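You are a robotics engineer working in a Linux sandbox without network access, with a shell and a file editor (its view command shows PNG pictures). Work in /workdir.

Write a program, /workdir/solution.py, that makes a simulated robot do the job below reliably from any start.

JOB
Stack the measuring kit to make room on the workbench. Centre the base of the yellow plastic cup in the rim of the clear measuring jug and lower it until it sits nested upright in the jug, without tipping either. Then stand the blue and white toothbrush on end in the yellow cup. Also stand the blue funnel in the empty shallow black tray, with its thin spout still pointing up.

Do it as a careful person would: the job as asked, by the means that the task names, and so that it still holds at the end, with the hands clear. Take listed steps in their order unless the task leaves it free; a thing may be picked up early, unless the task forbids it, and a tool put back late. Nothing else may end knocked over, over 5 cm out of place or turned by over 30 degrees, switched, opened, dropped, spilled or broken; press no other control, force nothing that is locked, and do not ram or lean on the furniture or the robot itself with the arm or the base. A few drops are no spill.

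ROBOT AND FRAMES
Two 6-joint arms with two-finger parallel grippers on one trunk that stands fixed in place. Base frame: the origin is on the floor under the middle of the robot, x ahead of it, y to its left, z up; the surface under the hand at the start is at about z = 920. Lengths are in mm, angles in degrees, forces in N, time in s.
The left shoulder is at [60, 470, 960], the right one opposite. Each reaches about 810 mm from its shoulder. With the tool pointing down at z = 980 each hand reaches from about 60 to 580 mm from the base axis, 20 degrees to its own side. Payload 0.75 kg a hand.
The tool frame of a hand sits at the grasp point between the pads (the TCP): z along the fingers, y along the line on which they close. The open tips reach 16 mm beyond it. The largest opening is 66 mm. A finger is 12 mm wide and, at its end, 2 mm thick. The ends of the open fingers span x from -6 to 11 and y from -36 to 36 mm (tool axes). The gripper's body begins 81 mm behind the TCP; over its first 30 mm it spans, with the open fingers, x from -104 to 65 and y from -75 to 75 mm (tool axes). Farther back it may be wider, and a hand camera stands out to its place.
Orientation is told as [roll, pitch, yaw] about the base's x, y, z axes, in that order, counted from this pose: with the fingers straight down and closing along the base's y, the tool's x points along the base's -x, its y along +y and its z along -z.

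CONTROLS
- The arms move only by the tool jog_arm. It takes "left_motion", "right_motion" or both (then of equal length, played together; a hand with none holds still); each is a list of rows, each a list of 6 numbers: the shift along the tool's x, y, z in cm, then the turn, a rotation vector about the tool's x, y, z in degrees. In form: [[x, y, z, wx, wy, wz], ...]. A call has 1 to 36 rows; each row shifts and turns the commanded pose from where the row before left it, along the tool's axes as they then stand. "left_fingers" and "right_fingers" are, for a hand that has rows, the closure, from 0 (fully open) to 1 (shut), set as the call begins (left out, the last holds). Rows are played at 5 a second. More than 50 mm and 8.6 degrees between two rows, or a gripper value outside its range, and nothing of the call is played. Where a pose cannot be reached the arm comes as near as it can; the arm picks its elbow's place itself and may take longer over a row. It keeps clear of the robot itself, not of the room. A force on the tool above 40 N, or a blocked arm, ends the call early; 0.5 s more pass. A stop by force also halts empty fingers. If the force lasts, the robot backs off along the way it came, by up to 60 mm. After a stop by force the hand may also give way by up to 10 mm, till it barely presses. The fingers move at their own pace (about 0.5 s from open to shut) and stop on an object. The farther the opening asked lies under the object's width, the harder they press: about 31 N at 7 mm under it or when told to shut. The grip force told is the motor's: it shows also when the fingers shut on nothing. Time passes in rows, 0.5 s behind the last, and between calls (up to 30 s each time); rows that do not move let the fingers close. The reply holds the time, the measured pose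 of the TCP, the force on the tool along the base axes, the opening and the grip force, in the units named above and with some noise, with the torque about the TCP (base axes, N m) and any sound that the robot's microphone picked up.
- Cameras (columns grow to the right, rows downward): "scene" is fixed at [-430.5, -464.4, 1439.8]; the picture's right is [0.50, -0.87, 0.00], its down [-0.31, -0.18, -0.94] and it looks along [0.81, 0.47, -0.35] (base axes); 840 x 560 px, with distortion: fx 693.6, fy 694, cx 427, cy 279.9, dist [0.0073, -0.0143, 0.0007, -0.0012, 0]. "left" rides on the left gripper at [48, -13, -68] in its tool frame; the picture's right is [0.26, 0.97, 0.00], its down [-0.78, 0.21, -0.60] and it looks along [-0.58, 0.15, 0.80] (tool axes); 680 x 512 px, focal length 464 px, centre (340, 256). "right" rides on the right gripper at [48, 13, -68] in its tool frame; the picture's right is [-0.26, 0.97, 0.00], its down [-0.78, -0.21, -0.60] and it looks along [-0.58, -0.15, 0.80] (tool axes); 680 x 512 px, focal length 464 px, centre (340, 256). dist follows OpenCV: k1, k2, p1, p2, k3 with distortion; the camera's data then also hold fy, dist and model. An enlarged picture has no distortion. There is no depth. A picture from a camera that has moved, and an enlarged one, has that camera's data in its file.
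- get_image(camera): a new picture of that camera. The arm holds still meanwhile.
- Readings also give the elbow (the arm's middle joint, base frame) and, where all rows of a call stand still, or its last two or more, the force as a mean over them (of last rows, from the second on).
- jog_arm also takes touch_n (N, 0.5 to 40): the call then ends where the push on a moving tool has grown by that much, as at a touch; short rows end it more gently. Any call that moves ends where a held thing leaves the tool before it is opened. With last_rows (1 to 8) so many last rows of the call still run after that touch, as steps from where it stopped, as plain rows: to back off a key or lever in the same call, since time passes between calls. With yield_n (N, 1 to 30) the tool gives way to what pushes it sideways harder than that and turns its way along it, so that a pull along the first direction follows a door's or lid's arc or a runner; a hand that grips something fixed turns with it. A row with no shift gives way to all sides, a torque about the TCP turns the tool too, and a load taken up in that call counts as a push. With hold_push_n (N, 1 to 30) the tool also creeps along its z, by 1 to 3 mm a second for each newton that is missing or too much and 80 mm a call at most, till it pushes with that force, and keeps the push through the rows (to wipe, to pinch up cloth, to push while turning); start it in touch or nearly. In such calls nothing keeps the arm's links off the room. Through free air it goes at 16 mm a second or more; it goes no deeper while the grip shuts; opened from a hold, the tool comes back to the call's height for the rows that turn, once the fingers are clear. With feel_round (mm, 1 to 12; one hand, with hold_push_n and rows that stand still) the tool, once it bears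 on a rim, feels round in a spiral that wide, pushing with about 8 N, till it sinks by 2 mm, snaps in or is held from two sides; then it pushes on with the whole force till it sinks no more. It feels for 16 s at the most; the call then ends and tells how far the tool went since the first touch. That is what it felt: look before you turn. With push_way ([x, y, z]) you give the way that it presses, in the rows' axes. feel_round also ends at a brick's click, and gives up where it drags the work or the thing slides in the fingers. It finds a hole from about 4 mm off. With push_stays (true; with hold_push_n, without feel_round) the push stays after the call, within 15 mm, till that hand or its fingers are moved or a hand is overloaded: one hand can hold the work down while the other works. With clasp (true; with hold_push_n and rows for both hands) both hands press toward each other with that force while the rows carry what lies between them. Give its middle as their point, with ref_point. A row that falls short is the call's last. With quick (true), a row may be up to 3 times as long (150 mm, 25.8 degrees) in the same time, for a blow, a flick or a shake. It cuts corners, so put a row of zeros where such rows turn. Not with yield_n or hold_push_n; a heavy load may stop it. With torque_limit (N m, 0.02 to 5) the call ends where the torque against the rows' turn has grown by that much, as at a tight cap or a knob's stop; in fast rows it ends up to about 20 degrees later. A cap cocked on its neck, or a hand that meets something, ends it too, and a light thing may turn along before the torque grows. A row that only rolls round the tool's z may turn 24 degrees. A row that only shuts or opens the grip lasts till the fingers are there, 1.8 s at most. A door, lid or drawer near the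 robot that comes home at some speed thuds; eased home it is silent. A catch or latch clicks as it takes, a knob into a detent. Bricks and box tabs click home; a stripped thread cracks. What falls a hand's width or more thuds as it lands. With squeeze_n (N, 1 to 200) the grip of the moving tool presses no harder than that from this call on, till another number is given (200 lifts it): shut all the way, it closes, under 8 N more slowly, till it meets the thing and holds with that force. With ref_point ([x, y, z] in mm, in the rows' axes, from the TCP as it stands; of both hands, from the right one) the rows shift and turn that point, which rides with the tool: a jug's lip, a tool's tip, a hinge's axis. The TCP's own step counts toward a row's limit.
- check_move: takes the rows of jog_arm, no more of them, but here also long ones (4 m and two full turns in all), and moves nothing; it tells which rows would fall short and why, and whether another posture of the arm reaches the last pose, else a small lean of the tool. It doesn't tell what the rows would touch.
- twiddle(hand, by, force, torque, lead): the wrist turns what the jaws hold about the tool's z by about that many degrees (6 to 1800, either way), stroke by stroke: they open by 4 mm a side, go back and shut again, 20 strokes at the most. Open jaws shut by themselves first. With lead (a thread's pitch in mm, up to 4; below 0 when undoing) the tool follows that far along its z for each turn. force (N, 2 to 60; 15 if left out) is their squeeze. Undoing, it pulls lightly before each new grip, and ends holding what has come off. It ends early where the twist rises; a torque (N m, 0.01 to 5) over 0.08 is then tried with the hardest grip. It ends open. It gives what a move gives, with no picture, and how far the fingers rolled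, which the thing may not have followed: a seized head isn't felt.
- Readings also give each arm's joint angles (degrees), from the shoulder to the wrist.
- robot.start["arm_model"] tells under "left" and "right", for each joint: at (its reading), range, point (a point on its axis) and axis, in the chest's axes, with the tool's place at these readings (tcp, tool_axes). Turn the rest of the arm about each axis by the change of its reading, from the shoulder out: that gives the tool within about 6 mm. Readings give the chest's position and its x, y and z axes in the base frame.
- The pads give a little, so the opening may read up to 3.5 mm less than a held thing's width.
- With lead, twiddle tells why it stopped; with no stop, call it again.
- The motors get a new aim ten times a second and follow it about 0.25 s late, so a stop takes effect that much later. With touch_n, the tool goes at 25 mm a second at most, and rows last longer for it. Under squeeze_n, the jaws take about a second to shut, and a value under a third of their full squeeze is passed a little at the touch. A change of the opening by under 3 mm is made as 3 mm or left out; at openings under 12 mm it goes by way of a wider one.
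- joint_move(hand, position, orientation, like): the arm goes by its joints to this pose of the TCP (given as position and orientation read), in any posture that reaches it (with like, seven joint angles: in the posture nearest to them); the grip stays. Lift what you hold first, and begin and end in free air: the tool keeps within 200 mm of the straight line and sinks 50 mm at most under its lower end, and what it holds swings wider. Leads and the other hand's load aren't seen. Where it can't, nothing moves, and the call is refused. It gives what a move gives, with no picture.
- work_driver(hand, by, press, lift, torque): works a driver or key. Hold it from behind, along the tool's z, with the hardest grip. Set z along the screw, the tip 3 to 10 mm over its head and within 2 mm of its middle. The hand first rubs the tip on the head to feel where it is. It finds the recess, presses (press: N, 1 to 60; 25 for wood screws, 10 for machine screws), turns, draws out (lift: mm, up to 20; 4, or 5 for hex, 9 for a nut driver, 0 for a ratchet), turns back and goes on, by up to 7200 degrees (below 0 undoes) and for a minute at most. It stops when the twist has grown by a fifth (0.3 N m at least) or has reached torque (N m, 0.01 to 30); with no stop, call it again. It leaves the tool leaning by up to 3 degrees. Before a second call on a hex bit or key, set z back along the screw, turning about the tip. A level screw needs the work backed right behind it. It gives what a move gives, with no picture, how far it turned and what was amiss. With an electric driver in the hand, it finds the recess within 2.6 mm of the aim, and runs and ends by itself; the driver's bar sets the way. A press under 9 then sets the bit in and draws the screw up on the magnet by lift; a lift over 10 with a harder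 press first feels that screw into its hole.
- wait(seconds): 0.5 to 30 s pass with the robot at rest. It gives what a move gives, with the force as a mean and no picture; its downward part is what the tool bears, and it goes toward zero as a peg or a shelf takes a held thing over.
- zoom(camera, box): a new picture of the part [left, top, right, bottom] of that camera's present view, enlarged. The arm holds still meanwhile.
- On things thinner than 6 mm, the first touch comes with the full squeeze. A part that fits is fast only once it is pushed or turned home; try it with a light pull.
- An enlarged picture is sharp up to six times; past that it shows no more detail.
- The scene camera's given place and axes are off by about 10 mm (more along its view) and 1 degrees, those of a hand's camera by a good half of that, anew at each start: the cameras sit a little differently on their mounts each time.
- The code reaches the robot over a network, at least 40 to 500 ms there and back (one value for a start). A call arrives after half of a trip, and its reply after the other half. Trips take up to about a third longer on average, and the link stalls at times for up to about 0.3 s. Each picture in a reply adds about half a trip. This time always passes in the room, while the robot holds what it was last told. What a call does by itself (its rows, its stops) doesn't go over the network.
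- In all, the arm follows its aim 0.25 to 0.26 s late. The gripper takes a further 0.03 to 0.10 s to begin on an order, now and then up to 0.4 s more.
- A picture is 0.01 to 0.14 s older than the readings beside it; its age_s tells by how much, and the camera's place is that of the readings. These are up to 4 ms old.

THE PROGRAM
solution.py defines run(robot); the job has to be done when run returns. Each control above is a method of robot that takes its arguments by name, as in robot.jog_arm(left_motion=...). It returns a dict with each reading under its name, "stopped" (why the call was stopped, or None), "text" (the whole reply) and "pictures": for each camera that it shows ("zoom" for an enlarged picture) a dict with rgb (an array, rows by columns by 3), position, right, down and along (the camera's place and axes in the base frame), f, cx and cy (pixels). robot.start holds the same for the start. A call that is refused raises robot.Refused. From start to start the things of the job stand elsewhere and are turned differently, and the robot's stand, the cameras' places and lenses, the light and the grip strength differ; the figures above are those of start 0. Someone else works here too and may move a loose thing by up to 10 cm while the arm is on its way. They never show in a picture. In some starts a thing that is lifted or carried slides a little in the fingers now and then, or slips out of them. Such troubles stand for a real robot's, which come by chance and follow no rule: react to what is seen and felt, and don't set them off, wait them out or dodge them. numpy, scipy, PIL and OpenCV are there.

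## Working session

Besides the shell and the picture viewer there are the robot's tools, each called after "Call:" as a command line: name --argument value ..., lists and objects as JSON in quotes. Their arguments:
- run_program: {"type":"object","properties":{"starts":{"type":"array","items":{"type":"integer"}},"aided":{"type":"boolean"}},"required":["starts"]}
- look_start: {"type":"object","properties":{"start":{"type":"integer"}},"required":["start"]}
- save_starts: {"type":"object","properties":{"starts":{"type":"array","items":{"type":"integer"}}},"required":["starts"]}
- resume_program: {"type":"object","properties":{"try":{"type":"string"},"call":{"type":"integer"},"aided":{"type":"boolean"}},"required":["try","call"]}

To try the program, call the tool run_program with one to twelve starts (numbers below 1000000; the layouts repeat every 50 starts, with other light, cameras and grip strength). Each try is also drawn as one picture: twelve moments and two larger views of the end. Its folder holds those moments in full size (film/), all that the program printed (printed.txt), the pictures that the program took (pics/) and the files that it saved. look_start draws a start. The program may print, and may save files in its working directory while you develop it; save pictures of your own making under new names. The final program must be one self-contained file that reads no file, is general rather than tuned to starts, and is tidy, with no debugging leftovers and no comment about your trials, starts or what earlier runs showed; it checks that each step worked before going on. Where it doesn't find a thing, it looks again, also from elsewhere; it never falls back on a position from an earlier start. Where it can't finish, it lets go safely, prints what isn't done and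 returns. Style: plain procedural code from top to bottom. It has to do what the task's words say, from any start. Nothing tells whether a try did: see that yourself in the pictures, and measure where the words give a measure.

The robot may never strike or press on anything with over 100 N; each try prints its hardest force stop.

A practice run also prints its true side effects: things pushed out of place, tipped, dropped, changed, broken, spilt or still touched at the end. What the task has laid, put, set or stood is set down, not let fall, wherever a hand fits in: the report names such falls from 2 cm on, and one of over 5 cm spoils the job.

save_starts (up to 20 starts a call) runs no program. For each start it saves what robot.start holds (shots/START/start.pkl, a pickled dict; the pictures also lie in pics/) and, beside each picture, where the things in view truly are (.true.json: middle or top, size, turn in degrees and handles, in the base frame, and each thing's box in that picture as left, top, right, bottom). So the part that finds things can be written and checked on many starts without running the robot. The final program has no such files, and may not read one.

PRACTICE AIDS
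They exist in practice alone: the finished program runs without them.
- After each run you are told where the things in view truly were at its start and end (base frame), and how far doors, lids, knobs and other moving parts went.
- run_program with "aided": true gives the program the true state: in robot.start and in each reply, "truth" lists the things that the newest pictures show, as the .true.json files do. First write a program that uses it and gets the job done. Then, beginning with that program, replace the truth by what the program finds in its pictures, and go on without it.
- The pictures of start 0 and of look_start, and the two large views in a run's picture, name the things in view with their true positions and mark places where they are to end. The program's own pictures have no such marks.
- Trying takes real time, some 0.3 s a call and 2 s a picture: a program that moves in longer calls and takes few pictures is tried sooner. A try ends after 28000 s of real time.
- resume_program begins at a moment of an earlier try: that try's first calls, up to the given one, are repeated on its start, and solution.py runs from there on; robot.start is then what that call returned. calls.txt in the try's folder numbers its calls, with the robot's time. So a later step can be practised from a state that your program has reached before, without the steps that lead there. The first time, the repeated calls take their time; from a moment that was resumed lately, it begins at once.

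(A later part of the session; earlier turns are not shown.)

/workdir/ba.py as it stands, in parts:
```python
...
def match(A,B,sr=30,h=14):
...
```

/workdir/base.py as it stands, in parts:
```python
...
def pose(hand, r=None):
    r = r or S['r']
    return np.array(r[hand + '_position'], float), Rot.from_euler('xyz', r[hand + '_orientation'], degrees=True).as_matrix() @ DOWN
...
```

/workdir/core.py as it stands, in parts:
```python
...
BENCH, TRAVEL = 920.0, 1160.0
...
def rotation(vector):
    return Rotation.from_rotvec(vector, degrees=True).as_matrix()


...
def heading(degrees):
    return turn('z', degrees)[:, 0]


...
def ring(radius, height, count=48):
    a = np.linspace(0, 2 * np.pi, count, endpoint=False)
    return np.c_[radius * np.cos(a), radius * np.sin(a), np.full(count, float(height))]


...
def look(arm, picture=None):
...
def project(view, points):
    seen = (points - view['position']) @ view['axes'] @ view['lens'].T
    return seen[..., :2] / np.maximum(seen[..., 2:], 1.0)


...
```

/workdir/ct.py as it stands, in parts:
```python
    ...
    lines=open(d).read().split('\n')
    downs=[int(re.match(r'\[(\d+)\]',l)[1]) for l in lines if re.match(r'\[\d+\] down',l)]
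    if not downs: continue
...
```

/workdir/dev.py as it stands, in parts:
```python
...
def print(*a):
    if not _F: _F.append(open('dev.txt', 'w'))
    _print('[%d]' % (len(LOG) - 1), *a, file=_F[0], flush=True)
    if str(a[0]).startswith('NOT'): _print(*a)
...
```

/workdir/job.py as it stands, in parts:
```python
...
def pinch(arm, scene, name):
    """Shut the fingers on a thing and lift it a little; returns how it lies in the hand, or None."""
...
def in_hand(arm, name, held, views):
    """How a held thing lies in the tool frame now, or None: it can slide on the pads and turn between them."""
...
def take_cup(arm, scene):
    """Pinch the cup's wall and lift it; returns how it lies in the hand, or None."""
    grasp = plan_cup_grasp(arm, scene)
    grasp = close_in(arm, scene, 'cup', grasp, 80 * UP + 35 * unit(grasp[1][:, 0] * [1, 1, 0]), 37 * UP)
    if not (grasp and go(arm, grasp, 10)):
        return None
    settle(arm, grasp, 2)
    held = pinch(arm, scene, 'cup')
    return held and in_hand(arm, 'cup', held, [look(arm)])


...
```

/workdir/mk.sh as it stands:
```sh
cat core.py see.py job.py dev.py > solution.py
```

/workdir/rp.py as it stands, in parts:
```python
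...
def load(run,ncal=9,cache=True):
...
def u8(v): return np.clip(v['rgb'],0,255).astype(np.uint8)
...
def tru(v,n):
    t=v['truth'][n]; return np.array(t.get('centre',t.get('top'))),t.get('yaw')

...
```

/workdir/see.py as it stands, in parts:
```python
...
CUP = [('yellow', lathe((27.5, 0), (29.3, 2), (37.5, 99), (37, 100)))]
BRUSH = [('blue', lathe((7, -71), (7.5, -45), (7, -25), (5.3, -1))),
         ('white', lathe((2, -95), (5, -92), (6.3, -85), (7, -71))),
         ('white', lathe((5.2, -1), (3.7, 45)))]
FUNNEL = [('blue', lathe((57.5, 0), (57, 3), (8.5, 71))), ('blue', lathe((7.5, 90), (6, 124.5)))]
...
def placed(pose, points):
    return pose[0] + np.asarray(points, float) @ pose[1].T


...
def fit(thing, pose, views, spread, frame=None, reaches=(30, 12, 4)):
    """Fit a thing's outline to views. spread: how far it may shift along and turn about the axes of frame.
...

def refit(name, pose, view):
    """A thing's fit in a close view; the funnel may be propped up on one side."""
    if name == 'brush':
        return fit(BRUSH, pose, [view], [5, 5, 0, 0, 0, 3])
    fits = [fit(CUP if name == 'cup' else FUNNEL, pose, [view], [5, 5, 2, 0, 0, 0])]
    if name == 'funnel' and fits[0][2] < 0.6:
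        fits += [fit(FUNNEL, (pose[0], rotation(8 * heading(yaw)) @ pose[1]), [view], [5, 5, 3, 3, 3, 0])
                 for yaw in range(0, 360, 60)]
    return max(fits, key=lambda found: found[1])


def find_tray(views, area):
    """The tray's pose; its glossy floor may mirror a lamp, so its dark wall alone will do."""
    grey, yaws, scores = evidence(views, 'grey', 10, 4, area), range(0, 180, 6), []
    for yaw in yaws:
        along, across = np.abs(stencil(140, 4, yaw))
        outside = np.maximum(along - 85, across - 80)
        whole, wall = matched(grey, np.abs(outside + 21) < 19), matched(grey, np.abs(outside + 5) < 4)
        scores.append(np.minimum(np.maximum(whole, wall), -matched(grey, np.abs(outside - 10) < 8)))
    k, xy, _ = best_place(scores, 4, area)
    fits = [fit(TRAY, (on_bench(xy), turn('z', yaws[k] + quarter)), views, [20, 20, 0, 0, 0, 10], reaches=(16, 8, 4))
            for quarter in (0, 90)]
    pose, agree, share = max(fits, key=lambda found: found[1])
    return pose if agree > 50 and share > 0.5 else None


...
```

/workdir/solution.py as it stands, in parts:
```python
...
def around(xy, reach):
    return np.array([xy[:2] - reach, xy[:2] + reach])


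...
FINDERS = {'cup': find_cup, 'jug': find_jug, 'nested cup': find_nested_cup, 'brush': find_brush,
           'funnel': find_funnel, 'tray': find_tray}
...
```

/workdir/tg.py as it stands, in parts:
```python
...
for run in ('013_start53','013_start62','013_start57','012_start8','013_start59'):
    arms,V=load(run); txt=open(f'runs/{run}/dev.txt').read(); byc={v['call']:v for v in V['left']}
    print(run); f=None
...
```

```bash
cd /workdir && cat > depth.py <<'E'
import re,glob,numpy as np
TIP=np.array([4.2,0,15.5])
for f in sorted(glob.glob('runs/0[12]*/dev.txt')):
    out=[];zs=[]
    for l in open(f):
        if 'close cup' in l:
            v=np.array(re.findall(r'\[([^\]]*)\]',l)[1].split(),float); zs.append(v[2])
        if re.search(r'\] in hand',l):
            a=[np.array(x.split(),float) for x in re.findall(r'\[([^\]]*)\]',l)[1:]]
            gap=float(l.split()[-1])
            if gap<8:
                h=lambda o,z:(TIP-o)@z/57.3
                out.append(('dz%+.0f was%.0f '%(sum(zs),h(a[2],a[3])) if zs else '')+'%.0f'%h(a[0],a[1])); zs=[]
        if 'left the tool' in l: out.append('SLIP')
    print(f[5:-8],' '.join(out))
E
python3 depth.py
```

```text
011_start15 dz+0 was84 84 85 85 49 49
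011_start16 dz-2 was86 85 86 86
011_start17 dz-0 was87 86 87 87 SLIP
011_start2 dz-1 was87 86 86 87 45 46
011_start5 dz+0 was85 88 86 85 50 51
011_start6 dz+0 was86 85 85 85 49 51
011_start7 dz+0 was88 87 87 87 46 47
011_start9 dz-1 was87 86 86 86
012_start1 dz-2 was87 85 87 86 86
012_start10 dz+0 was87 86 86 87 50 51
012_start11 dz-1 was86 83 90 90 90 46 47 50 53
012_start12 dz-0 was85 84 85 85 45 46
012_start13 dz-1 was87 85 86 85
012_start14 dz+2 was85 85 86 86 86 48 49
012_start17 dz+1 was86 85 89 88 51 54 53 52 53 47 48 SLIP
012_start18 dz-1 was85 84 86 85 SLIP 50 50
012_start19 dz+0 was85 86 87 86 51 51
012_start3 dz-0 was87 85 85 86
012_start54 dz-0 was86 85 86 86
012_start8 dz+4 was87 87 88 87 47 48
013_start50 dz-0 was86 86 86 86
013_start51 dz+0 was88 87 89 98 98 98
013_start53 dz-1 was87 87 87 87
013_start55 dz+1 was84 84 84 85
013_start56 dz+0 was86 86 86 86
013_start57 dz-0 was87 85 85 85
013_start58 dz+0 was86 86 93 93
013_start59 dz-3 was86 84 SLIP
013_start60 dz-0 was86 85
013_start62 dz-0 was85 85 90 90 SLIP
013_start64 dz-1 was86 85
013_start69 dz+0 was85 85
014_start102 dz+5 was85 85 85 85
014_start104 dz-2 was81 80 81 80 80
014_start107 dz+1 was79 78 80 dz+0 was80 79 82 82
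014_start111 dz-0 was80 79 81 80
014_start113 dz+2 was79 79 79 79
014_start115 dz+1 was80 80 81 86 96
014_start116 dz-4 was81 82 83 83
014_start117 dz+4 was81 80 81 dz+0 was81 80 81 80 SLIP
014_start55 dz+0 was79 79 79 79
014_start64 dz-0 was81 80 81 81
016_start252 dz-0 was87 86 87 88
016_start254 dz+0 was80 79 82 85
016_start257 dz+1 was78 78 82 81
016_start260 dz+0 was80 82 84 83 84
016_start261 dz-0 was81 81 82 82
016_start263 dz-1 was79 77 77 77
016_start266 dz-2 was79 78 79 78 SLIP
016_start267 dz+1 was80 79 81 80
018_start25 dz+2 was87 86 87 86
018_start29 dz+1 was80 80 81 80
021_start45 dz+16 was80 87 SLIP dz+6 was80 87 87 SLIP
```

```bash
cd /workdir && cat viz.py mont.py; cat > t45.py <<'E'
exec(open('rp.py').read())
arms,V=load('021_start45')
ims=[]
for v in V['right']:
    if v['call'] in (34,36,41,45,51,56,70,77,81):
        c,_=tru(v,'plastic cup'); pose=(c-[0,0,50],np.eye(3))
        got=refit('cup',pose,v)
        free=fit(CUP,got[0],[v],[15,15,15,0,0,0])
        print(v['call'],'cam',v['position'],'tip',v['tool'][0]+v['tool'][1]@TIP,'refit',got[0][0]-pose[0],got[1],'free',free[0][0]-pose[0],free[1])
        im=u8(v).copy()
        for p,col in ((pose,(255,0,0)),(free[0],(0,255,255))):
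            for r,h in ((27.5,0),(37.5,99)):
                px=project(v,placed(p,ring(r,h)))
                cv2.polylines(im,[px.astype(np.int32)],True,col,1)
        ims.append(cv2.resize(im,(560,422),interpolation=cv2.INTER_AREA))
while len(ims)%3: ims.append(ims[0]*0)
M=np.vstack([np.hstack(ims[i:i+3]) for i in range(0,len(ims),3)])
cv2.imwrite('v/a.jpg',M[:,:,::-1])
E
python3 t45.py
```

```text
import numpy as np, cv2
def proj(c,P):
    P=np.atleast_2d(P)-c['position']
    z=P@c['along']
    return np.c_[c['cx']+c['f']*(P@c['right'])/z, c['cy']+c.get('fy',c['f'])*(P@c['down'])/z]
def circ(x,y,z,r,n=90):
    a=np.linspace(0,2*np.pi,n); return np.c_[x+r*np.cos(a),y+r*np.sin(a),np.full(n,z)]
def draw(im,uv,col=(0,255,0),s=1,dots=False):
    uv=np.clip(np.asarray(uv)*s,-1e4,1e4)
    if dots:
        for p in uv: cv2.circle(im,(int(round(p[0]*16)),int(round(p[1]*16))),16,col,-1,cv2.LINE_AA,4)
    else: cv2.polylines(im,[np.round(uv*16).astype(np.int32)],False,col,1,cv2.LINE_AA,4)
import sys,glob
from PIL import Image, ImageDraw
def mont(files,out,cols=3,scale=1.0):
    ims=[f if not isinstance(f,str) else Image.open(f).convert('RGB') for f in files]
    ims=[i if isinstance(i,Image.Image) else Image.fromarray(i) for i in ims]
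    w=int(max(i.width for i in ims)*scale); h=int(max(i.height for i in ims)*scale)
    M=Image.new('RGB',(w*cols,h*((len(ims)+cols-1)//cols)))
    for k,i in enumerate(ims):
        i=i.resize((int(i.width*scale),int(i.height*scale)),Image.LANCZOS)
        if isinstance(files[k],str): ImageDraw.Draw(i).text((3,3),'/'.join(files[k].split('/')[-3::2]),fill=(0,255,0))
        M.paste(i,((k%cols)*w,(k//cols)*h))
    M.save(out,quality=90)
if __name__=='__main__':
    mont(sys.argv[4:],sys.argv[1],int(sys.argv[2]),float(sys.argv[3]))
34 cam [ 525.8 -356.4 1259.3] tip [ 520.8 -334.5 1175.5] refit [3.2 7.3 1. ] 74 free [3.2 7.3 1.1] 74
36 cam [ 507.4 -239.3 1287.5] tip [ 506.9 -213.  1205.1] refit [ 3.2  7.5 -0.1] 24 free [3.3 7.5 0.5] 24
41 cam [ 439.2 -371.1 1150.4] tip [ 466.2 -326.6 1081.1] refit [3.3 7.5 0.5] 105 free [3.3 7.5 0.5] 105
45 cam [ 443.6 -335.6 1106.1] tip [ 469.8 -291.2 1036.6] refit [ 4.1  8.7 -1.3] 54 free [ 0.1 -0.   9.7] 50
51 cam [ 438.3 -347.  1120.8] tip [ 464.8 -302.4 1051.1] refit [3.2 7.5 0.2] 77 free [3.2 7.5 0.2] 77
56 cam [ 436.7 -347.1 1105.8] tip [ 462.5 -302.7 1035.8] refit [ 1.2 -0.4  0. ] 22 free [ 1.3 -0.3 -0.1] 22
70 cam [ 514.3 -343.6 1146.4] tip [ 491.3 -290.7 1082.3] refit [1.8 3.3 1.3] 78 free [1.8 3.  1.6] 85
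77 cam [ 490.2 -319.3 1108. ] tip [ 466.  -266.4 1044. ] refit [3.  0.2 3. ] 55 free [3.1 0.  3.2] 54
81 cam [ 486.8 -318.4 1087.9] tip [ 462.5 -265.7 1023.9] refit [3.  5.5 0.2] 31 free [3.  5.5 0.5] 29
```

View /workdir/v/a.jpg

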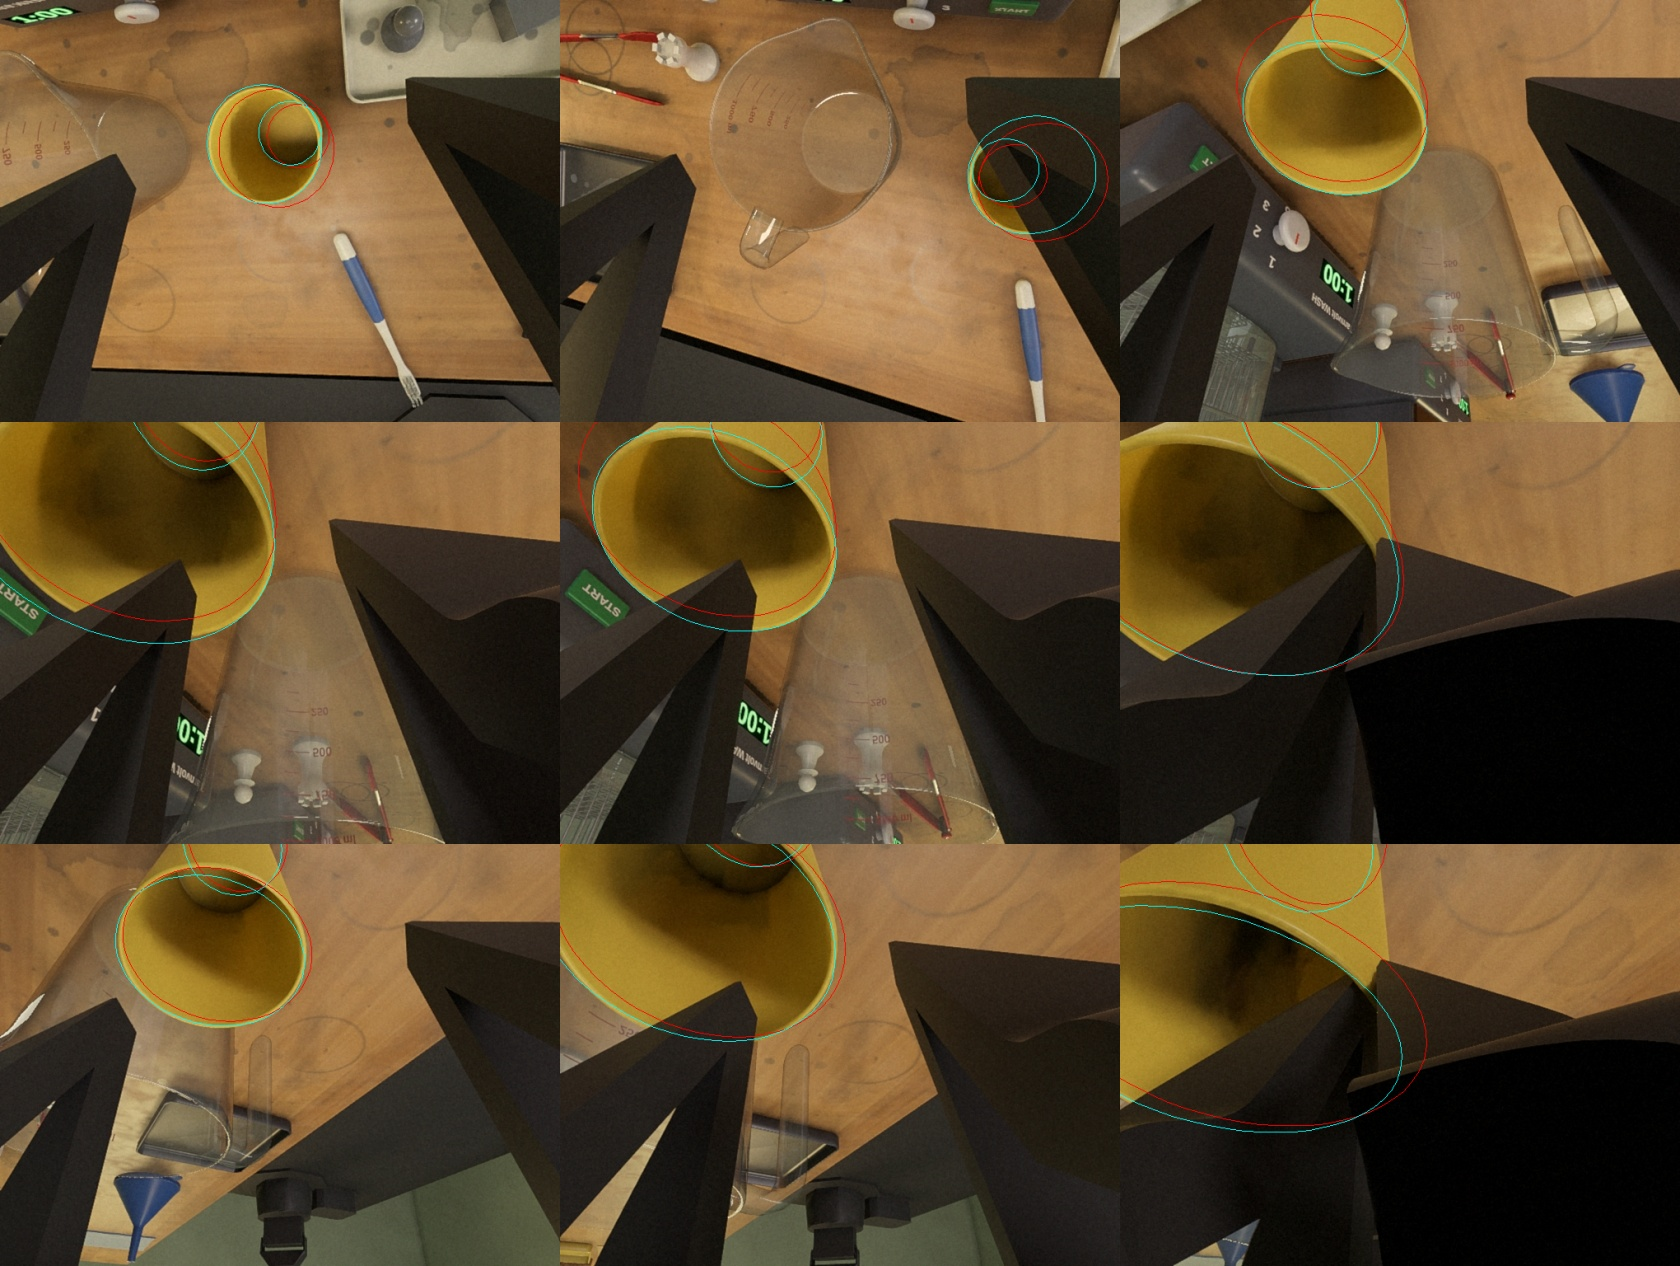

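```bash
cd /workdir && cat > dz.py <<'E'
import re,glob,numpy as np
out=[]
for f in sorted(glob.glob('runs/0[12]*/dev.txt')):
    zs=[];res=[]
    for l in open(f):
        if 'close funnel' in l:
            v=np.array(re.findall(r'\[([^\]]*)\]',l)[1].split(),float); zs.append(v[2])
        elif zs and 'in hand' in l: res.append(round(sum(zs))); zs=[]
    out+=res
print('funnel dz',sorted(out))
E
python3 dz.py
cat > tz.py <<'E'
import sys,glob,re
exec(open('rp.py').read())
from multiprocessing import Pool
def one(run):
    lines=[l for l in open(f'runs/{run}/dev.txt') if 'close cup' in l]
    calls=[int(re.match(r'\[(\d+)\]',l)[1]) for l in lines]
    try: arms,V=load(run)
    except Exception as e: return run+' '+repr(e)[:50]
    views={v['call']:v for v in V['right']}
    s=run; prev=-99; pose=None
    for k in calls:
        v=views[k]
        if k-prev>6:
            before=[w for w in V['right'] if w['call']<k][-2:]
            pose=None
            for w in before:
                pose=pose or FINDERS['cup']([w],around(v['tool'][0],220))
            s+=' |'
        prev=k
        if pose is None: s+=' none'; continue
        got=fit(CUP,pose,[v],[5,5,0,0,0,0])
        old=lines[calls.index(k)].split()
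        s+=' %d/%.2f d%.1f (old %s/%s)'%(got[1],got[2],apart2(got[0],pose),old[3],old[4]); pose=got[0]
    return s
def apart2(a,b): return np.linalg.norm(a[0]-b[0])
runs=[f.split('/')[1] for f in sorted(glob.glob('runs/0[12]*/log.pkl')) if f.split('/')[1][:3] in ('013','014','016','018','021')]
with Pool(4) as p:
    for s in p.imap(one,runs): print(s,flush=True)
E
nproc; OMP_NUM_THREADS=1 timeout 560 python3 tz.py; grep -n "^def find_cup" -A14 solution.py
```

```text
funnel dz [-7, -6, -5, -4, -4, -3, -2, -2, -2, -1, -1, 0, 0, 0, 0, 0, 0, 0, 0, 1, 1, 1, 1, 1, 1, 1, 2, 2, 2, 2, 2, 2, 2, 2, 2, 2, 2, 2, 2, 2, 2, 2, 2, 2, 2, 3, 3, 3, 3, 3, 3, 3, 3, 3, 3, 3, 3, 3, 3, 3, 4, 4, 4, 4, 4, 4, 4, 4, 4, 4, 4, 5, 5, 5, 6, 6, 11, 12]
2
562:def find_cup(views, area, floor=0.0):
563-    return find_round(CUP, [(27, 5), (31, 50), (35, 97)], views, area, floor, 0)
564-
565-
566-def find_nested_cup(views, area):
567-    return find_cup(views, area, FLOOR)
568-
569-
570-def find_funnel(views, area):
571-    """The funnel's pose, with its x towards the tab on its rim."""
572-    pose = find_round(FUNNEL, [(55, 2), (28, 40)], views, area, 0.0, 3)
573-    if pose is None:
574-        return None
575-    blue = 0
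576-    for view in views:multiprocessing.pool.RemoteTraceback: 
"""
Traceback (most recent call last):
  File "/workdir/tz.py", line 17, in one
    pose=pose or FINDERS['cup']([w],around(v['tool'][0],220))
                 ^^^^^^^
NameError: name 'FINDERS' is not defined
"""

The above exception was the direct cause of the following exception:

Traceback (most recent call last):
  File "/workdir/tz.py", line 28, in <module>
    for s in p.imap(one,runs): print(s,flush=True)
             ~~~~~~^^^^^^^^^^
NameError: name 'FINDERS' is not defined
```

```bash
cd /workdir && sed -i "s/FINDERS\['cup'\]/find_cup/; s/Pool(4)/Pool(2)/" tz.py && OMP_NUM_THREADS=1 timeout 570 python3 tz.py; grep -H "close funnel" runs/0[12]*/dev.txt | python3 -c "
import sys,re,collections
d=collections.defaultdict(list)
for l in sys.stdin:
    d[l.split('/')[1]].append(l.split(':',1)[1].strip())
for k,v in d.items():
    z=[float(re.findall(r'\[([^\]]*)\]',l)[1].split()[2]) for l in v]
    if abs(sum(z))>6.5: print(k,*[re.sub(r'\s+',' ',x)[:60] for x in v],sep='\n  ')
"; grep -n "^def plan_funnel_grasp" -A14 solution.py; grep -n "^FUNNEL" -A2 solution.py
```

```text
013_start50 | 106/1.02 d0.3 (old 106/1.02) 99/0.97 d0.2 (old 99/0.97)
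013_start51 | 109/1.02 d0.5 (old 107/1.0) 11/0.10 d15.1 (old 12/0.1) | 103/0.98 d1.0 (old 104/0.99) 99/0.99 d0.7 (old 100/1.0)
013_start53 | 110/1.01 d0.5 (old 110/1.01) 104/1.02 d0.2 (old 103/1.01)
013_start55 | 113/1.01 d1.1 (old 112/1.01) 87/1.04 d0.4 (old 85/1.01)
013_start56 | 110/1.02 d0.9 (old 109/1.02) 101/1.00 d0.3 (old 102/1.0)
013_start57 | 111/1.00 d0.4 (old 112/1.01) 77/1.03 d0.2 (old 77/1.03)
013_start58 | 113/1.00 d0.9 (old 113/1.0) 74/1.04 d0.3 (old 74/1.04)
013_start59 | 101/1.00 d0.8 (old 101/1.01) 1/0.01 d2.5 (old 1/0.01) | 99/0.96 d0.4 (old 101/0.98) 70/0.90 d0.9 (old 76/0.96)
013_start60 | 107/1.02 d0.2 (old 107/1.03) 101/1.00 d0.4 (old 101/1.0)
013_start62 | 108/1.01 d0.6 (old 108/1.01) 98/1.01 d0.1 (old 98/1.01)
013_start64 | 100/1.00 d0.4 (old 100/1.0) 86/0.96 d0.2 (old 87/0.97)
013_start69 | 108/1.02 d0.6 (old 108/1.02) 102/0.99 d0.2 (old 104/1.0)
014_start102 | 48/0.67 d3.4 (old 73/1.0) 0/0.00 d0.0 (old 0/0.0) | 71/0.96 d3.7 (old 75/1.0) 55/0.82 d1.0 (old 65/1.02)
014_start104 | 111/1.00 d0.0 (old 110/1.0) 1/0.01 d5.3 (old 1/0.01) | 110/1.01 d0.6 (old 109/1.0) 103/0.98 d0.6 (old 105/1.0)
014_start107 | 97/1.02 d0.7 (old 97/1.02) 1/0.01 d0.1 (old 1/0.01) | 95/1.01 d0.9 (old 96/1.01) 86/1.00 d0.3 (old 86/1.0) | 93/1.00 d1.0 (old 93/1.0) 86/1.02 d0.9 (old 85/1.02)
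014_start111 | 104/1.00 d0.4 (old 104/1.0) 103/1.00 d0.2 (old 103/1.0)
014_start113 | 105/0.93 d1.7 (old 114/1.01) 74/0.65 d0.6 (old 114/1.0)
014_start115 | 1/0.01 d2.2 (old 0/0.0) | 96/0.98 d0.7 (old 97/0.99) 47/0.98 d0.9 (old 48/1.04)
014_start116 | 64/0.63 d1.7 (old 95/0.97) 45/0.58 d2.0 (old 77/0.89)
014_start117 | 98/1.00 d0.9 (old 99/1.0) 12/0.12 d14.2 (old 12/0.12) | 96/1.00 d0.9 (old 97/1.0) 76/1.00 d0.7 (old 75/1.01) | 96/0.99 d1.0 (old 97/1.0) 75/1.01 d0.5 (old 76/1.06)
014_start55 | 114/1.00 d0.3 (old 115/1.01) 90/1.02 d0.2 (old 88/1.0)
014_start64 | 102/1.02 d0.2 (old 102/1.02) 85/0.98 d0.1 (old 85/0.97)
016_start252 | 83/1.01 d1.0 (old 82/1.0) 92/0.98 d0.1 (old 92/0.98)
016_start254 | 98/1.00 d0.7 (old 98/1.0) 96/1.01 d0.1 (old 96/1.0)
016_start257 | 106/1.01 d0.4 (old 107/1.01) 117/0.99 d0.3 (old 120/1.01)
016_start260 | 103/1.06 d0.5 (old 103/1.06) 75/0.94 d0.1 (old 75/0.94)
016_start261 | 115/1.00 d0.7 (old 115/1.0) 118/1.00 d0.5 (old 116/1.0)
016_start263 | 112/1.01 d0.6 (old 112/1.01) 102/0.98 d0.5 (old 101/0.97)
016_start266 | 114/1.03 d1.0 (old 113/1.01) 46/0.41 d0.8 (old 110/1.0)
016_start267 | 102/1.00 d0.5 (old 102/1.0) 104/0.98 d0.2 (old 108/1.0)
018_start25 | 68/1.01 d1.5 (old 67/1.0) 19/0.32 d6.3 (old 20/0.32) | 76/1.00 d0.8 (old 76/1.0) 83/1.02 d0.4 (old 83/1.02)
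018_start29 | 123/1.00 d1.1 (old 124/1.0) 104/0.98 d0.2 (old 105/0.99)
021_start45 | 105/1.01 d0.4 (old 105/1.01) 53/0.96 d0.2 (old 53/0.93) 76/0.97 d0.2 (old 52/0.83) 77/0.96 d0.4 (old 53/0.83) | 59/0.61 d6.8 (old 79/0.81) 28/0.42 d1.7 (old 49/0.82) 39/0.51 d3.1 (old 54/0.83)
013_start50
  [161] close funnel 113 0.84 [0.9 1.4 2.7]
  [164] close funnel 79 0.66 [-0.1 -0.1 0.5]
  [185] close funnel 118 0.86 [0.7 1.8 3.3]
  [188] close funnel 79 0.66 [-0.1 0. 0.8]
  [212] close funnel 112 0.81 [0.7 1.4 2.8]
  [215] close funnel 80 0.67 [-0.7 0.1 1.8]
013_start51
  [152] close funnel 109 0.81 [0.6 1.4 1.5]
  [156] close funnel 80 0.66 [-0.4 0. 1.3]
  [180] close funnel 101 0.72 [-1. 2.9 10.2]
  [182] close funnel 54 0.54 [-0.1 0. 1.8]
013_start53
  [145] close funnel 102 0.76 [0.7 1.1 0.4]
  [150] close funnel 83 0.66 [-0.2 0.3 1.2]
  [176] close funnel 57 0.41 [0.7 1.7 8.1]
  [187] close funnel 58 0.42 [1.1 1.8 7.5]
  [198] close funnel 56 0.41 [1.3 1.6 7.5]
  [209] close funnel 56 0.41 [1.2 1.9 7.5]
  [220] close funnel 55 0.4 [1.1 1.7 8. ]
013_start57
  [124] close funnel 97 0.76 [0.3 1.9 2.5]
  [127] close funnel 85 0.71 [0. 0.2 1.2]
  [151] close funnel 106 0.77 [0.8 1.4 2.1]
  [154] close funnel 88 0.73 [-0.7 0. 1.5]
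  [179] close funnel 95 0.73 [1. 1. 2.1]
  [182] close funnel 88 0.73 [-0.6 0.2 1.6]
013_start60
  [104] close funnel 109 0.77 [-0.5 1.8 4.4]
  [109] close funnel 91 0.75 [-0.3 0.3 1.5]
  [130] close funnel 107 0.76 [-0.2 1.5 3.6]
  [133] close funnel 88 0.72 [-0.3 0.4 1.8]
013_start69
  [117] close funnel 101 0.73 [-0. 2.2 1.9]
  [120] close funnel 85 0.69 [-0.9 0.3 1.9]
  [144] close funnel 100 0.71 [-0.2 1.8 1.5]
  [149] close funnel 87 0.7 [-0.1 0.6 2.3]
014_start116
  [123] close funnel 64 0.7 [ 0.9 2. -2.6] 0.0
  [127] close funnel 57 0.61 [ 1.2 2.4 -1.9] 0.992911576830724
  [164] close funnel 61 0.69 [-2.1 1.3 -2.4] 9.110915801895441
  [167] close funnel 58 0.66 [ 2.4 -0.2 -2.1] 9.11091580189544
016_start252
  [109] close funnel 64 0.71 [-22.3 -6.6 -2.2] 1.1793810793239
  [122] close funnel 72 0.72 [0.8 1.2 0.5] 0.0
  [125] close funnel 54 0.54 [ 4.2 2.3 -4. ] 0.0
  [128] close funnel 59 0.58 [ 1.3 0.9 -1.6] 0.0
857:def plan_funnel_grasp(arm, scene):
858-    funnel, options = scene['funnel'], []
859-    for pitch in range(6, 42, 7):
860-        for turned in range(-60, 61, 15):
861-            grasp = tip_pose(funnel[0] + 90 * UP, attitude(bearing(funnel[0] - arm['shoulder']) + turned, pitch))
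862-            later = plan_funnel_place(arm, scene, relative(grasp, funnel))[1]
863-            options.append((crowding(arm, scene, grasp, 40) + later + abs(turned) / 30 + pitch / 7, grasp))
864-    return min(options, key=lambda option: option[0])[1]
865-
866-
867-# ---------------------------------------------------------------- looking for things
868-
869-FINDERS = {'cup': find_cup, 'jug': find_jug, 'nested cup': find_nested_cup, 'brush': find_brush,
870-           'funnel': find_funnel, 'tray': find_tray}
871-
454:FUNNEL = [('blue', lathe((57.5, 0), (57, 3), (8.5, 71))), ('blue', lathe((7.5, 90), (6, 124.5)))]
455-TRAY = [('grey', rounded_box(170, 160, 12, [18]))]
456-JUG_HEIGHT, FLOOR = 145.0, 4.0
```

```bash
cd /workdir && cp see.py see_v5.py && python3 - <<'E'
s=open('see.py').read()
old=s[s.index("def refit("):s.index("def find_tray(")]
print(old)
new='''def refit(name, pose, view):
    """A thing's fit in a close view; the funnel may be propped up on one side."""
    if name == 'brush':
        return fit(BRUSH, pose, [view], [5, 5, 0, 0, 0, 3])
    if name == 'cup':
        # Part of a rim tells little of its distance, so the cup leaves the bench's level only for a better fit.
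        fits = [fit(CUP, pose, [view], [5, 5, lift, 0, 0, 0]) for lift in (0, 2)]
        return max(fits, key=lambda found: found[1] - 3 * abs(found[0][0][2] - BENCH))
    fits = [fit(FUNNEL, pose, [view], [5, 5, 2, 0, 0, 0])]
    if fits[0][2] < 0.6:
        fits += [fit(FUNNEL, (pose[0], rotation(8 * heading(yaw)) @ pose[1]), [view], [5, 5, 3, 3, 3, 0])
                 for yaw in range(0, 360, 60)]
    return max(fits, key=lambda found: found[1])


'''
open('see.py','w').write(s.replace(old,new))
s=open('job.py').read()
old='''    held = pinch(arm, scene, 'cup')
    return held and in_hand(arm, 'cup', held, [look(arm)])
'''
new='''    planned = pinch(arm, scene, 'cup')
    held = planned and in_hand(arm, 'cup', planned, [look(arm)])
    if held and (TIP - held[0]) @ held[1][:, 2] > (TIP - planned[0]) @ planned[1][:, 2] + 5:
        print('the fingers hold too little of the cup')
        return None
    return held
'''
assert s.count(old)==1
open('job.py','w').write(s.replace(old,new))
E
sed -i "s/got=fit(CUP,pose,\[v\],\[5,5,0,0,0,0\])/got=refit('cup',pose,v)/; s/s+=' %d\/%.2f d%.1f (old %s\/%s)'%(got\[1\],got\[2\],apart2(got\[0\],pose),old\[3\],old\[4\])/s+=' %.2f(%s) d%.0f z%+.0f'%(got[2],old[4],apart2(got[0],pose),got[0][0][2]-920)/" tz.py && OMP_NUM_THREADS=1 timeout 570 python3 tz.py; sh mk.sh
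```

```text
def refit(name, pose, view):
    """A thing's fit in a close view; the funnel may be propped up on one side."""
    if name == 'brush':
        return fit(BRUSH, pose, [view], [5, 5, 0, 0, 0, 3])
    fits = [fit(CUP if name == 'cup' else FUNNEL, pose, [view], [5, 5, 2, 0, 0, 0])]
    if name == 'funnel' and fits[0][2] < 0.6:
        fits += [fit(FUNNEL, (pose[0], rotation(8 * heading(yaw)) @ pose[1]), [view], [5, 5, 3, 3, 3, 0])
                 for yaw in range(0, 360, 60)]
    return max(fits, key=lambda found: found[1])



013_start50 | 1.02(1.02) d0 z+0 0.97(0.97) d0 z+0
013_start51 | 1.02(1.0) d1 z+0 0.10(0.1) d15 z+0 | 0.98(0.99) d1 z+0 0.99(1.0) d1 z+0
013_start53 | 1.01(1.01) d1 z+0 1.02(1.01) d0 z+0
013_start55 | 1.01(1.01) d1 z+0 1.04(1.01) d0 z+0
013_start56 | 1.02(1.02) d1 z+0 1.00(1.0) d0 z+0
013_start57 | 1.00(1.01) d0 z+0 1.03(1.03) d0 z+0
013_start58 | 1.00(1.0) d1 z+0 1.04(1.04) d0 z+0
013_start59 | 1.00(1.01) d1 z+0 0.01(0.01) d2 z+0 | 0.98(0.98) d0 z-0 0.96(0.96) d1 z-1
013_start60 | 1.02(1.03) d0 z+0 1.00(1.0) d0 z+0
013_start62 | 1.01(1.01) d1 z+0 1.01(1.01) d0 z+0
013_start64 | 1.00(1.0) d0 z+0 0.96(0.97) d0 z+0
013_start69 | 1.02(1.02) d1 z+0 1.00(1.0) d0 z+0
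014_start102 | 1.00(1.0) d3 z+3 0.00(0.0) d0 z+3 | 0.96(1.0) d4 z+0 1.02(1.02) d4 z+2
014_start104 | 1.00(1.0) d0 z+0 0.01(0.01) d5 z+0 | 1.01(1.0) d1 z+0 0.98(1.0) d1 z+0
014_start107 | 1.02(1.02) d1 z+0 0.01(0.01) d0 z+0 | 1.01(1.01) d1 z+0 1.00(1.0) d0 z+0 | 1.00(1.0) d1 z+0 1.02(1.02) d1 z+0
014_start111 | 1.00(1.0) d0 z+0 1.00(1.0) d0 z+0
014_start113 | 1.01(1.01) d2 z+1 1.00(1.0) d1 z+1
014_start115 | 0.01(0.0) d2 z+0 | 0.98(0.99) d1 z+0 0.98(1.04) d1 z+0
014_start116 | 0.97(0.97) d6 z-5 0.89(0.89) d2 z-4
014_start117 | 1.00(1.0) d1 z+0 0.12(0.12) d14 z+0 | 1.00(1.0) d1 z+0 1.00(1.01) d1 z+0 | 0.99(1.0) d1 z+0 1.01(1.06) d1 z+0
014_start55 | 1.00(1.01) d0 z+0 1.02(1.0) d0 z+0
014_start64 | 1.02(1.02) d0 z+0 0.98(0.97) d0 z+0
016_start252 | 1.01(1.0) d1 z+0 0.98(0.98) d0 z+0
016_start254 | 1.00(1.0) d1 z+0 1.01(1.0) d0 z+0
016_start257 | 1.01(1.01) d0 z+0 1.01(1.01) d1 z+1
016_start260 | 1.06(1.06) d1 z+0 0.94(0.94) d0 z+0
016_start261 | 1.00(1.0) d1 z+0 1.00(1.0) d1 z+0
016_start263 | 1.01(1.01) d1 z+0 0.98(0.97) d0 z+0
016_start266 | 1.03(1.01) d1 z+0 1.00(1.0) d3 z-2
016_start267 | 1.00(1.0) d0 z+0 1.01(1.0) d1 z+1
018_start25 | 1.01(1.0) d2 z+0 0.32(0.32) d6 z+0 | 1.00(1.0) d1 z+0 1.02(1.02) d0 z+0
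018_start29 | 1.00(1.0) d1 z+0 0.98(0.99) d0 z+0
021_start45 | 1.01(1.01) d0 z+0 0.96(0.93) d0 z+0 0.97(0.83) d0 z+0 0.96(0.83) d0 z+0 | 0.81(0.81) d5 z+4 0.71(0.82) d0 z+4 0.83(0.83) d4 z+6
```

Call:
run_program --starts '[45,40,46]' --aided true

```text
start 45: the program ran to its end; ended at 281 s after 134 calls; force stops 0; side effects: none; picture: runs/022_start45/film.png
truly, at the start (base frame, mm): plastic cup middle [501.0, -303.0, 970.0], turned -5.0 degrees; cleaning toothbrush middle [319.0, -370.0, 928.0], turned -160.0 degrees; beaker top [501.0, -303.0, 924.0], turned -5.0 degrees; funnel middle [391.0, 355.0, 982.0], turned -121.0 degrees; draining tray top [371.0, 107.0, 922.0], turned 90.0 degrees; hex key middle [350.0, -490.0, 922.0], turned -10.0 degrees; usb stick middle [490.0, -510.0, 924.0], turned -30.0 degrees; wet cube middle [570.0, -480.0, 939.0], turned -70.0 degrees; wet pawn middle [570.0, -400.0, 949.0], turned -90.0 degrees; smudged paper towel middle [374.0, -736.0, 922.0], its own corners [[278.0, -563.0, 923.0], [208.0, -832.0, 896.0], [470.0, -909.0, 923.0], [547.0, -640.0, 923.0]], 100% lying open; measuring jug middle [489.0, -155.0, 992.0], turned 164.0 degrees; drip tray middle [630.0, -440.0, 929.0], turned -90.0 degrees; washer start key middle [619.0, -275.0, 966.0], slid to -0.0 (shut 0.0, open 2.0); silicone mat middle [418.0, -797.0, 921.0], its own corners [[270.0, -557.0, 921.0], [254.0, -1026.0, 921.0], [566.0, -1037.0, 921.0], [582.0, -568.0, 921.0]], 100% lying open; wet tower middle [670.0, -480.0, 960.0], turned -30.0 degrees; curing box door middle [624.0, 203.0, 1113.0], turned to 0.0 degrees (shut 0.0, open 110.0)
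truly, at the end (base frame, mm): plastic cup middle [502.0, -161.0, 974.0], turned -26.0 degrees; jug top [503.0, -159.0, 924.0], turned 164.0 degrees; cleaning toothbrush middle [518.0, -142.0, 1022.0], turned 49.0 degrees; beaker top [502.0, -161.0, 928.0], turned -26.0 degrees; funnel middle [367.0, 102.0, 986.0], turned -133.0 degrees; hex key middle [350.0, -490.0, 922.0], turned -10.0 degrees; usb stick middle [490.0, -510.0, 924.0], turned -30.0 degrees; wet cube middle [570.0, -480.0, 939.0], turned -70.0 degrees; wet pawn middle [570.0, -400.0, 949.0], turned -90.0 degrees; curing box door middle [624.0, 203.0, 1113.0], turned to 0.0 degrees (shut 0.0, open 110.0); smudged paper towel middle [374.0, -736.0, 922.0], its own corners [[278.0, -563.0, 923.0], [208.0, -832.0, 896.0], [470.0, -909.0, 923.0], [547.0, -640.0, 923.0]], 100% lying open; measuring jug middle [489.0, -155.0, 992.0], turned 164.0 degrees
truly, parts that move: washer start key slides from 0 (shut) to 2 (open) mm: -0 at the start, -0 to -0 on the way, -0 at the end; curing box door turns from 0 (shut) to 110 (open) degrees: 0 at the start, 0 to 0 on the way, 0 at the end; washer timer dial turns from 0 (shut) to 180 (open) degrees: 0 at the start, 0 to 0 on the way, 0 at the end; curing box timer dial turns from 0 (shut) to 180 (open) degrees: 0 at the start, 0 to 0 on the way, 0 at the end; curing box start key slides from 0 (shut) to 2 (open) mm: -0 at the start, -0 to -0 on the way, -0 at the end; bench scale tare button slides from 0 (shut) to 2 (open) mm: -0 at the start, -0 to -0 on the way, -0 at the end

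start 40: the program ran to its end; ended at 269 s after 126 calls; force stops 0; side effects: none; picture: runs/022_start40/film.png
truly, at the start (base frame, mm): plastic cup middle [324.0, -275.0, 970.0], turned -175.0 degrees; jug top [368.0, -107.0, 924.0], turned -41.0 degrees; cleaning toothbrush middle [330.0, -348.0, 928.0], turned -174.0 degrees; beaker top [324.0, -275.0, 924.0], turned -175.0 degrees; funnel middle [357.0, 360.0, 982.0], turned 166.0 degrees; draining tray top [341.0, 101.0, 922.0], turned 101.0 degrees; hex key middle [350.0, -490.0, 922.0], turned -10.0 degrees; usb stick middle [490.0, -510.0, 924.0], turned -30.0 degrees; wet cube middle [570.0, -480.0, 939.0], turned -70.0 degrees; wet pawn middle [570.0, -400.0, 949.0], turned -90.0 degrees; smudged paper towel middle [374.0, -736.0, 922.0], its own corners [[278.0, -563.0, 923.0], [208.0, -832.0, 896.0], [470.0, -909.0, 923.0], [547.0, -640.0, 923.0]], 100% lying open; measuring jug middle [379.0, -117.0, 992.0], turned -41.0 degrees; drip tray middle [630.0, -440.0, 929.0], turned -90.0 degrees; silicone mat middle [418.0, -797.0, 921.0], its own corners [[270.0, -557.0, 921.0], [254.0, -1026.0, 921.0], [566.0, -1037.0, 921.0], [582.0, -568.0, 921.0]], 100% lying open; curing box door middle [624.0, 203.0, 1113.0], turned to 0.0 degrees (shut 0.0, open 110.0); wet tower middle [670.0, -480.0, 960.0], turned -30.0 degrees
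truly, at the end (base frame, mm): plastic cup middle [365.0, -106.0, 974.0], turned 180.0 degrees; cleaning toothbrush middle [375.0, -84.0, 1022.0], turned 66.0 degrees; beaker top [365.0, -106.0, 928.0], turned 180.0 degrees; funnel middle [334.0, 109.0, 986.0], turned 144.0 degrees; draining tray top [341.0, 101.0, 922.0], turned 101.0 degrees; hex key middle [350.0, -490.0, 922.0], turned -10.0 degrees; usb stick middle [490.0, -510.0, 924.0], turned -30.0 degrees; wet cube middle [570.0, -480.0, 939.0], turned -70.0 degrees; wet pawn middle [570.0, -400.0, 949.0], turned -90.0 degrees; smudged paper towel middle [374.0, -736.0, 922.0], its own corners [[278.0, -563.0, 923.0], [208.0, -832.0, 896.0], [470.0, -909.0, 923.0], [547.0, -640.0, 923.0]], 100% lying open; measuring jug middle [379.0, -117.0, 992.0], turned -41.0 degrees; curing box door middle [624.0, 203.0, 1113.0], turned to 0.0 degrees (shut 0.0, open 110.0)
truly, parts that move: curing box door turns from 0 (shut) to 110 (open) degrees: 0 at the start, 0 to 0 on the way, 0 at the end; washer start key slides from 0 (shut) to 2 (open) mm: -0 at the start, -0 to -0 on the way, -0 at the end; washer timer dial turns from 0 (shut) to 180 (open) degrees: 0 at the start, 0 to 0 on the way, 0 at the end; curing box timer dial turns from 0 (shut) to 180 (open) degrees: 0 at the start, 0 to 0 on the way, 0 at the end; curing box start key slides from 0 (shut) to 2 (open) mm: -0 at the start, -0 to -0 on the way, -0 at the end

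start 46: the program ran to its end; ended at 267 s after 130 calls; force stops 1, the hardest at 40 N; side effects: none; picture: runs/022_start46/film.png
truly, at the start (base frame, mm): plastic cup middle [532.0, -336.0, 970.0], turned -54.0 degrees; cleaning toothbrush middle [361.0, -344.0, 928.0], turned 29.0 degrees; beaker top [532.0, -336.0, 924.0], turned -54.0 degrees; funnel middle [495.0, 376.0, 982.0], turned 18.0 degrees; draining tray top [427.0, 76.0, 922.0], turned -112.0 degrees; hex key middle [400.0, -540.0, 922.0], turned -10.0 degrees; usb stick middle [540.0, -560.0, 924.0], turned -30.0 degrees; measuring jug middle [389.0, -169.0, 992.0], turned 83.0 degrees; wet pawn middle [620.0, -450.0, 949.0], turned -90.0 degrees; wet cube middle [620.0, -530.0, 939.0], turned -70.0 degrees; smudged paper towel middle [424.0, -786.0, 922.0], its own corners [[328.0, -613.0, 923.0], [258.0, -882.0, 896.0], [520.0, -959.0, 923.0], [597.0, -690.0, 923.0]], 100% lying open; washer start key middle [669.0, -325.0, 966.0], slid to -0.0 (shut 0.0, open 2.0); drip tray middle [680.0, -490.0, 929.0], turned -90.0 degrees
truly, at the end (base frame, mm): plastic cup middle [410.0, -154.0, 974.0], turned -31.0 degrees; jug top [408.0, -153.0, 924.0], turned 97.0 degrees; cleaning toothbrush middle [430.0, -141.0, 1022.0], turned 43.0 degrees; beaker top [410.0, -154.0, 928.0], turned -31.0 degrees; funnel middle [434.0, 75.0, 986.0], turned 26.0 degrees; hex key middle [400.0, -540.0, 922.0], turned -10.0 degrees; measuring jug middle [407.0, -138.0, 992.0], turned 97.0 degrees; usb stick middle [540.0, -560.0, 924.0], turned -30.0 degrees; wet pawn middle [620.0, -450.0, 949.0], turned -90.0 degrees; wet cube middle [620.0, -530.0, 939.0], turned -70.0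 degrees
truly, parts that move: washer start key slides from 0 (shut) to 2 (open) mm: -0 at the start, -0 to -0 on the way, -0 at the end; washer timer dial turns from 0 (shut) to 180 (open) degrees: 0 at the start, 0 to 0 on the way, 0 at the end; curing box door turns from 0 (shut) to 110 (open) degrees: 0 at the start, 0 to 0 on the way, 0 at the end; curing box timer dial turns from 0 (shut) to 180 (open) degrees: 0 at the start, 0 to 0 on the way, 0 at the end; curing box start key slides from 0 (shut) to 2 (open) mm: -0 at the start, -0 to -0 on the way, -0 at the end
```

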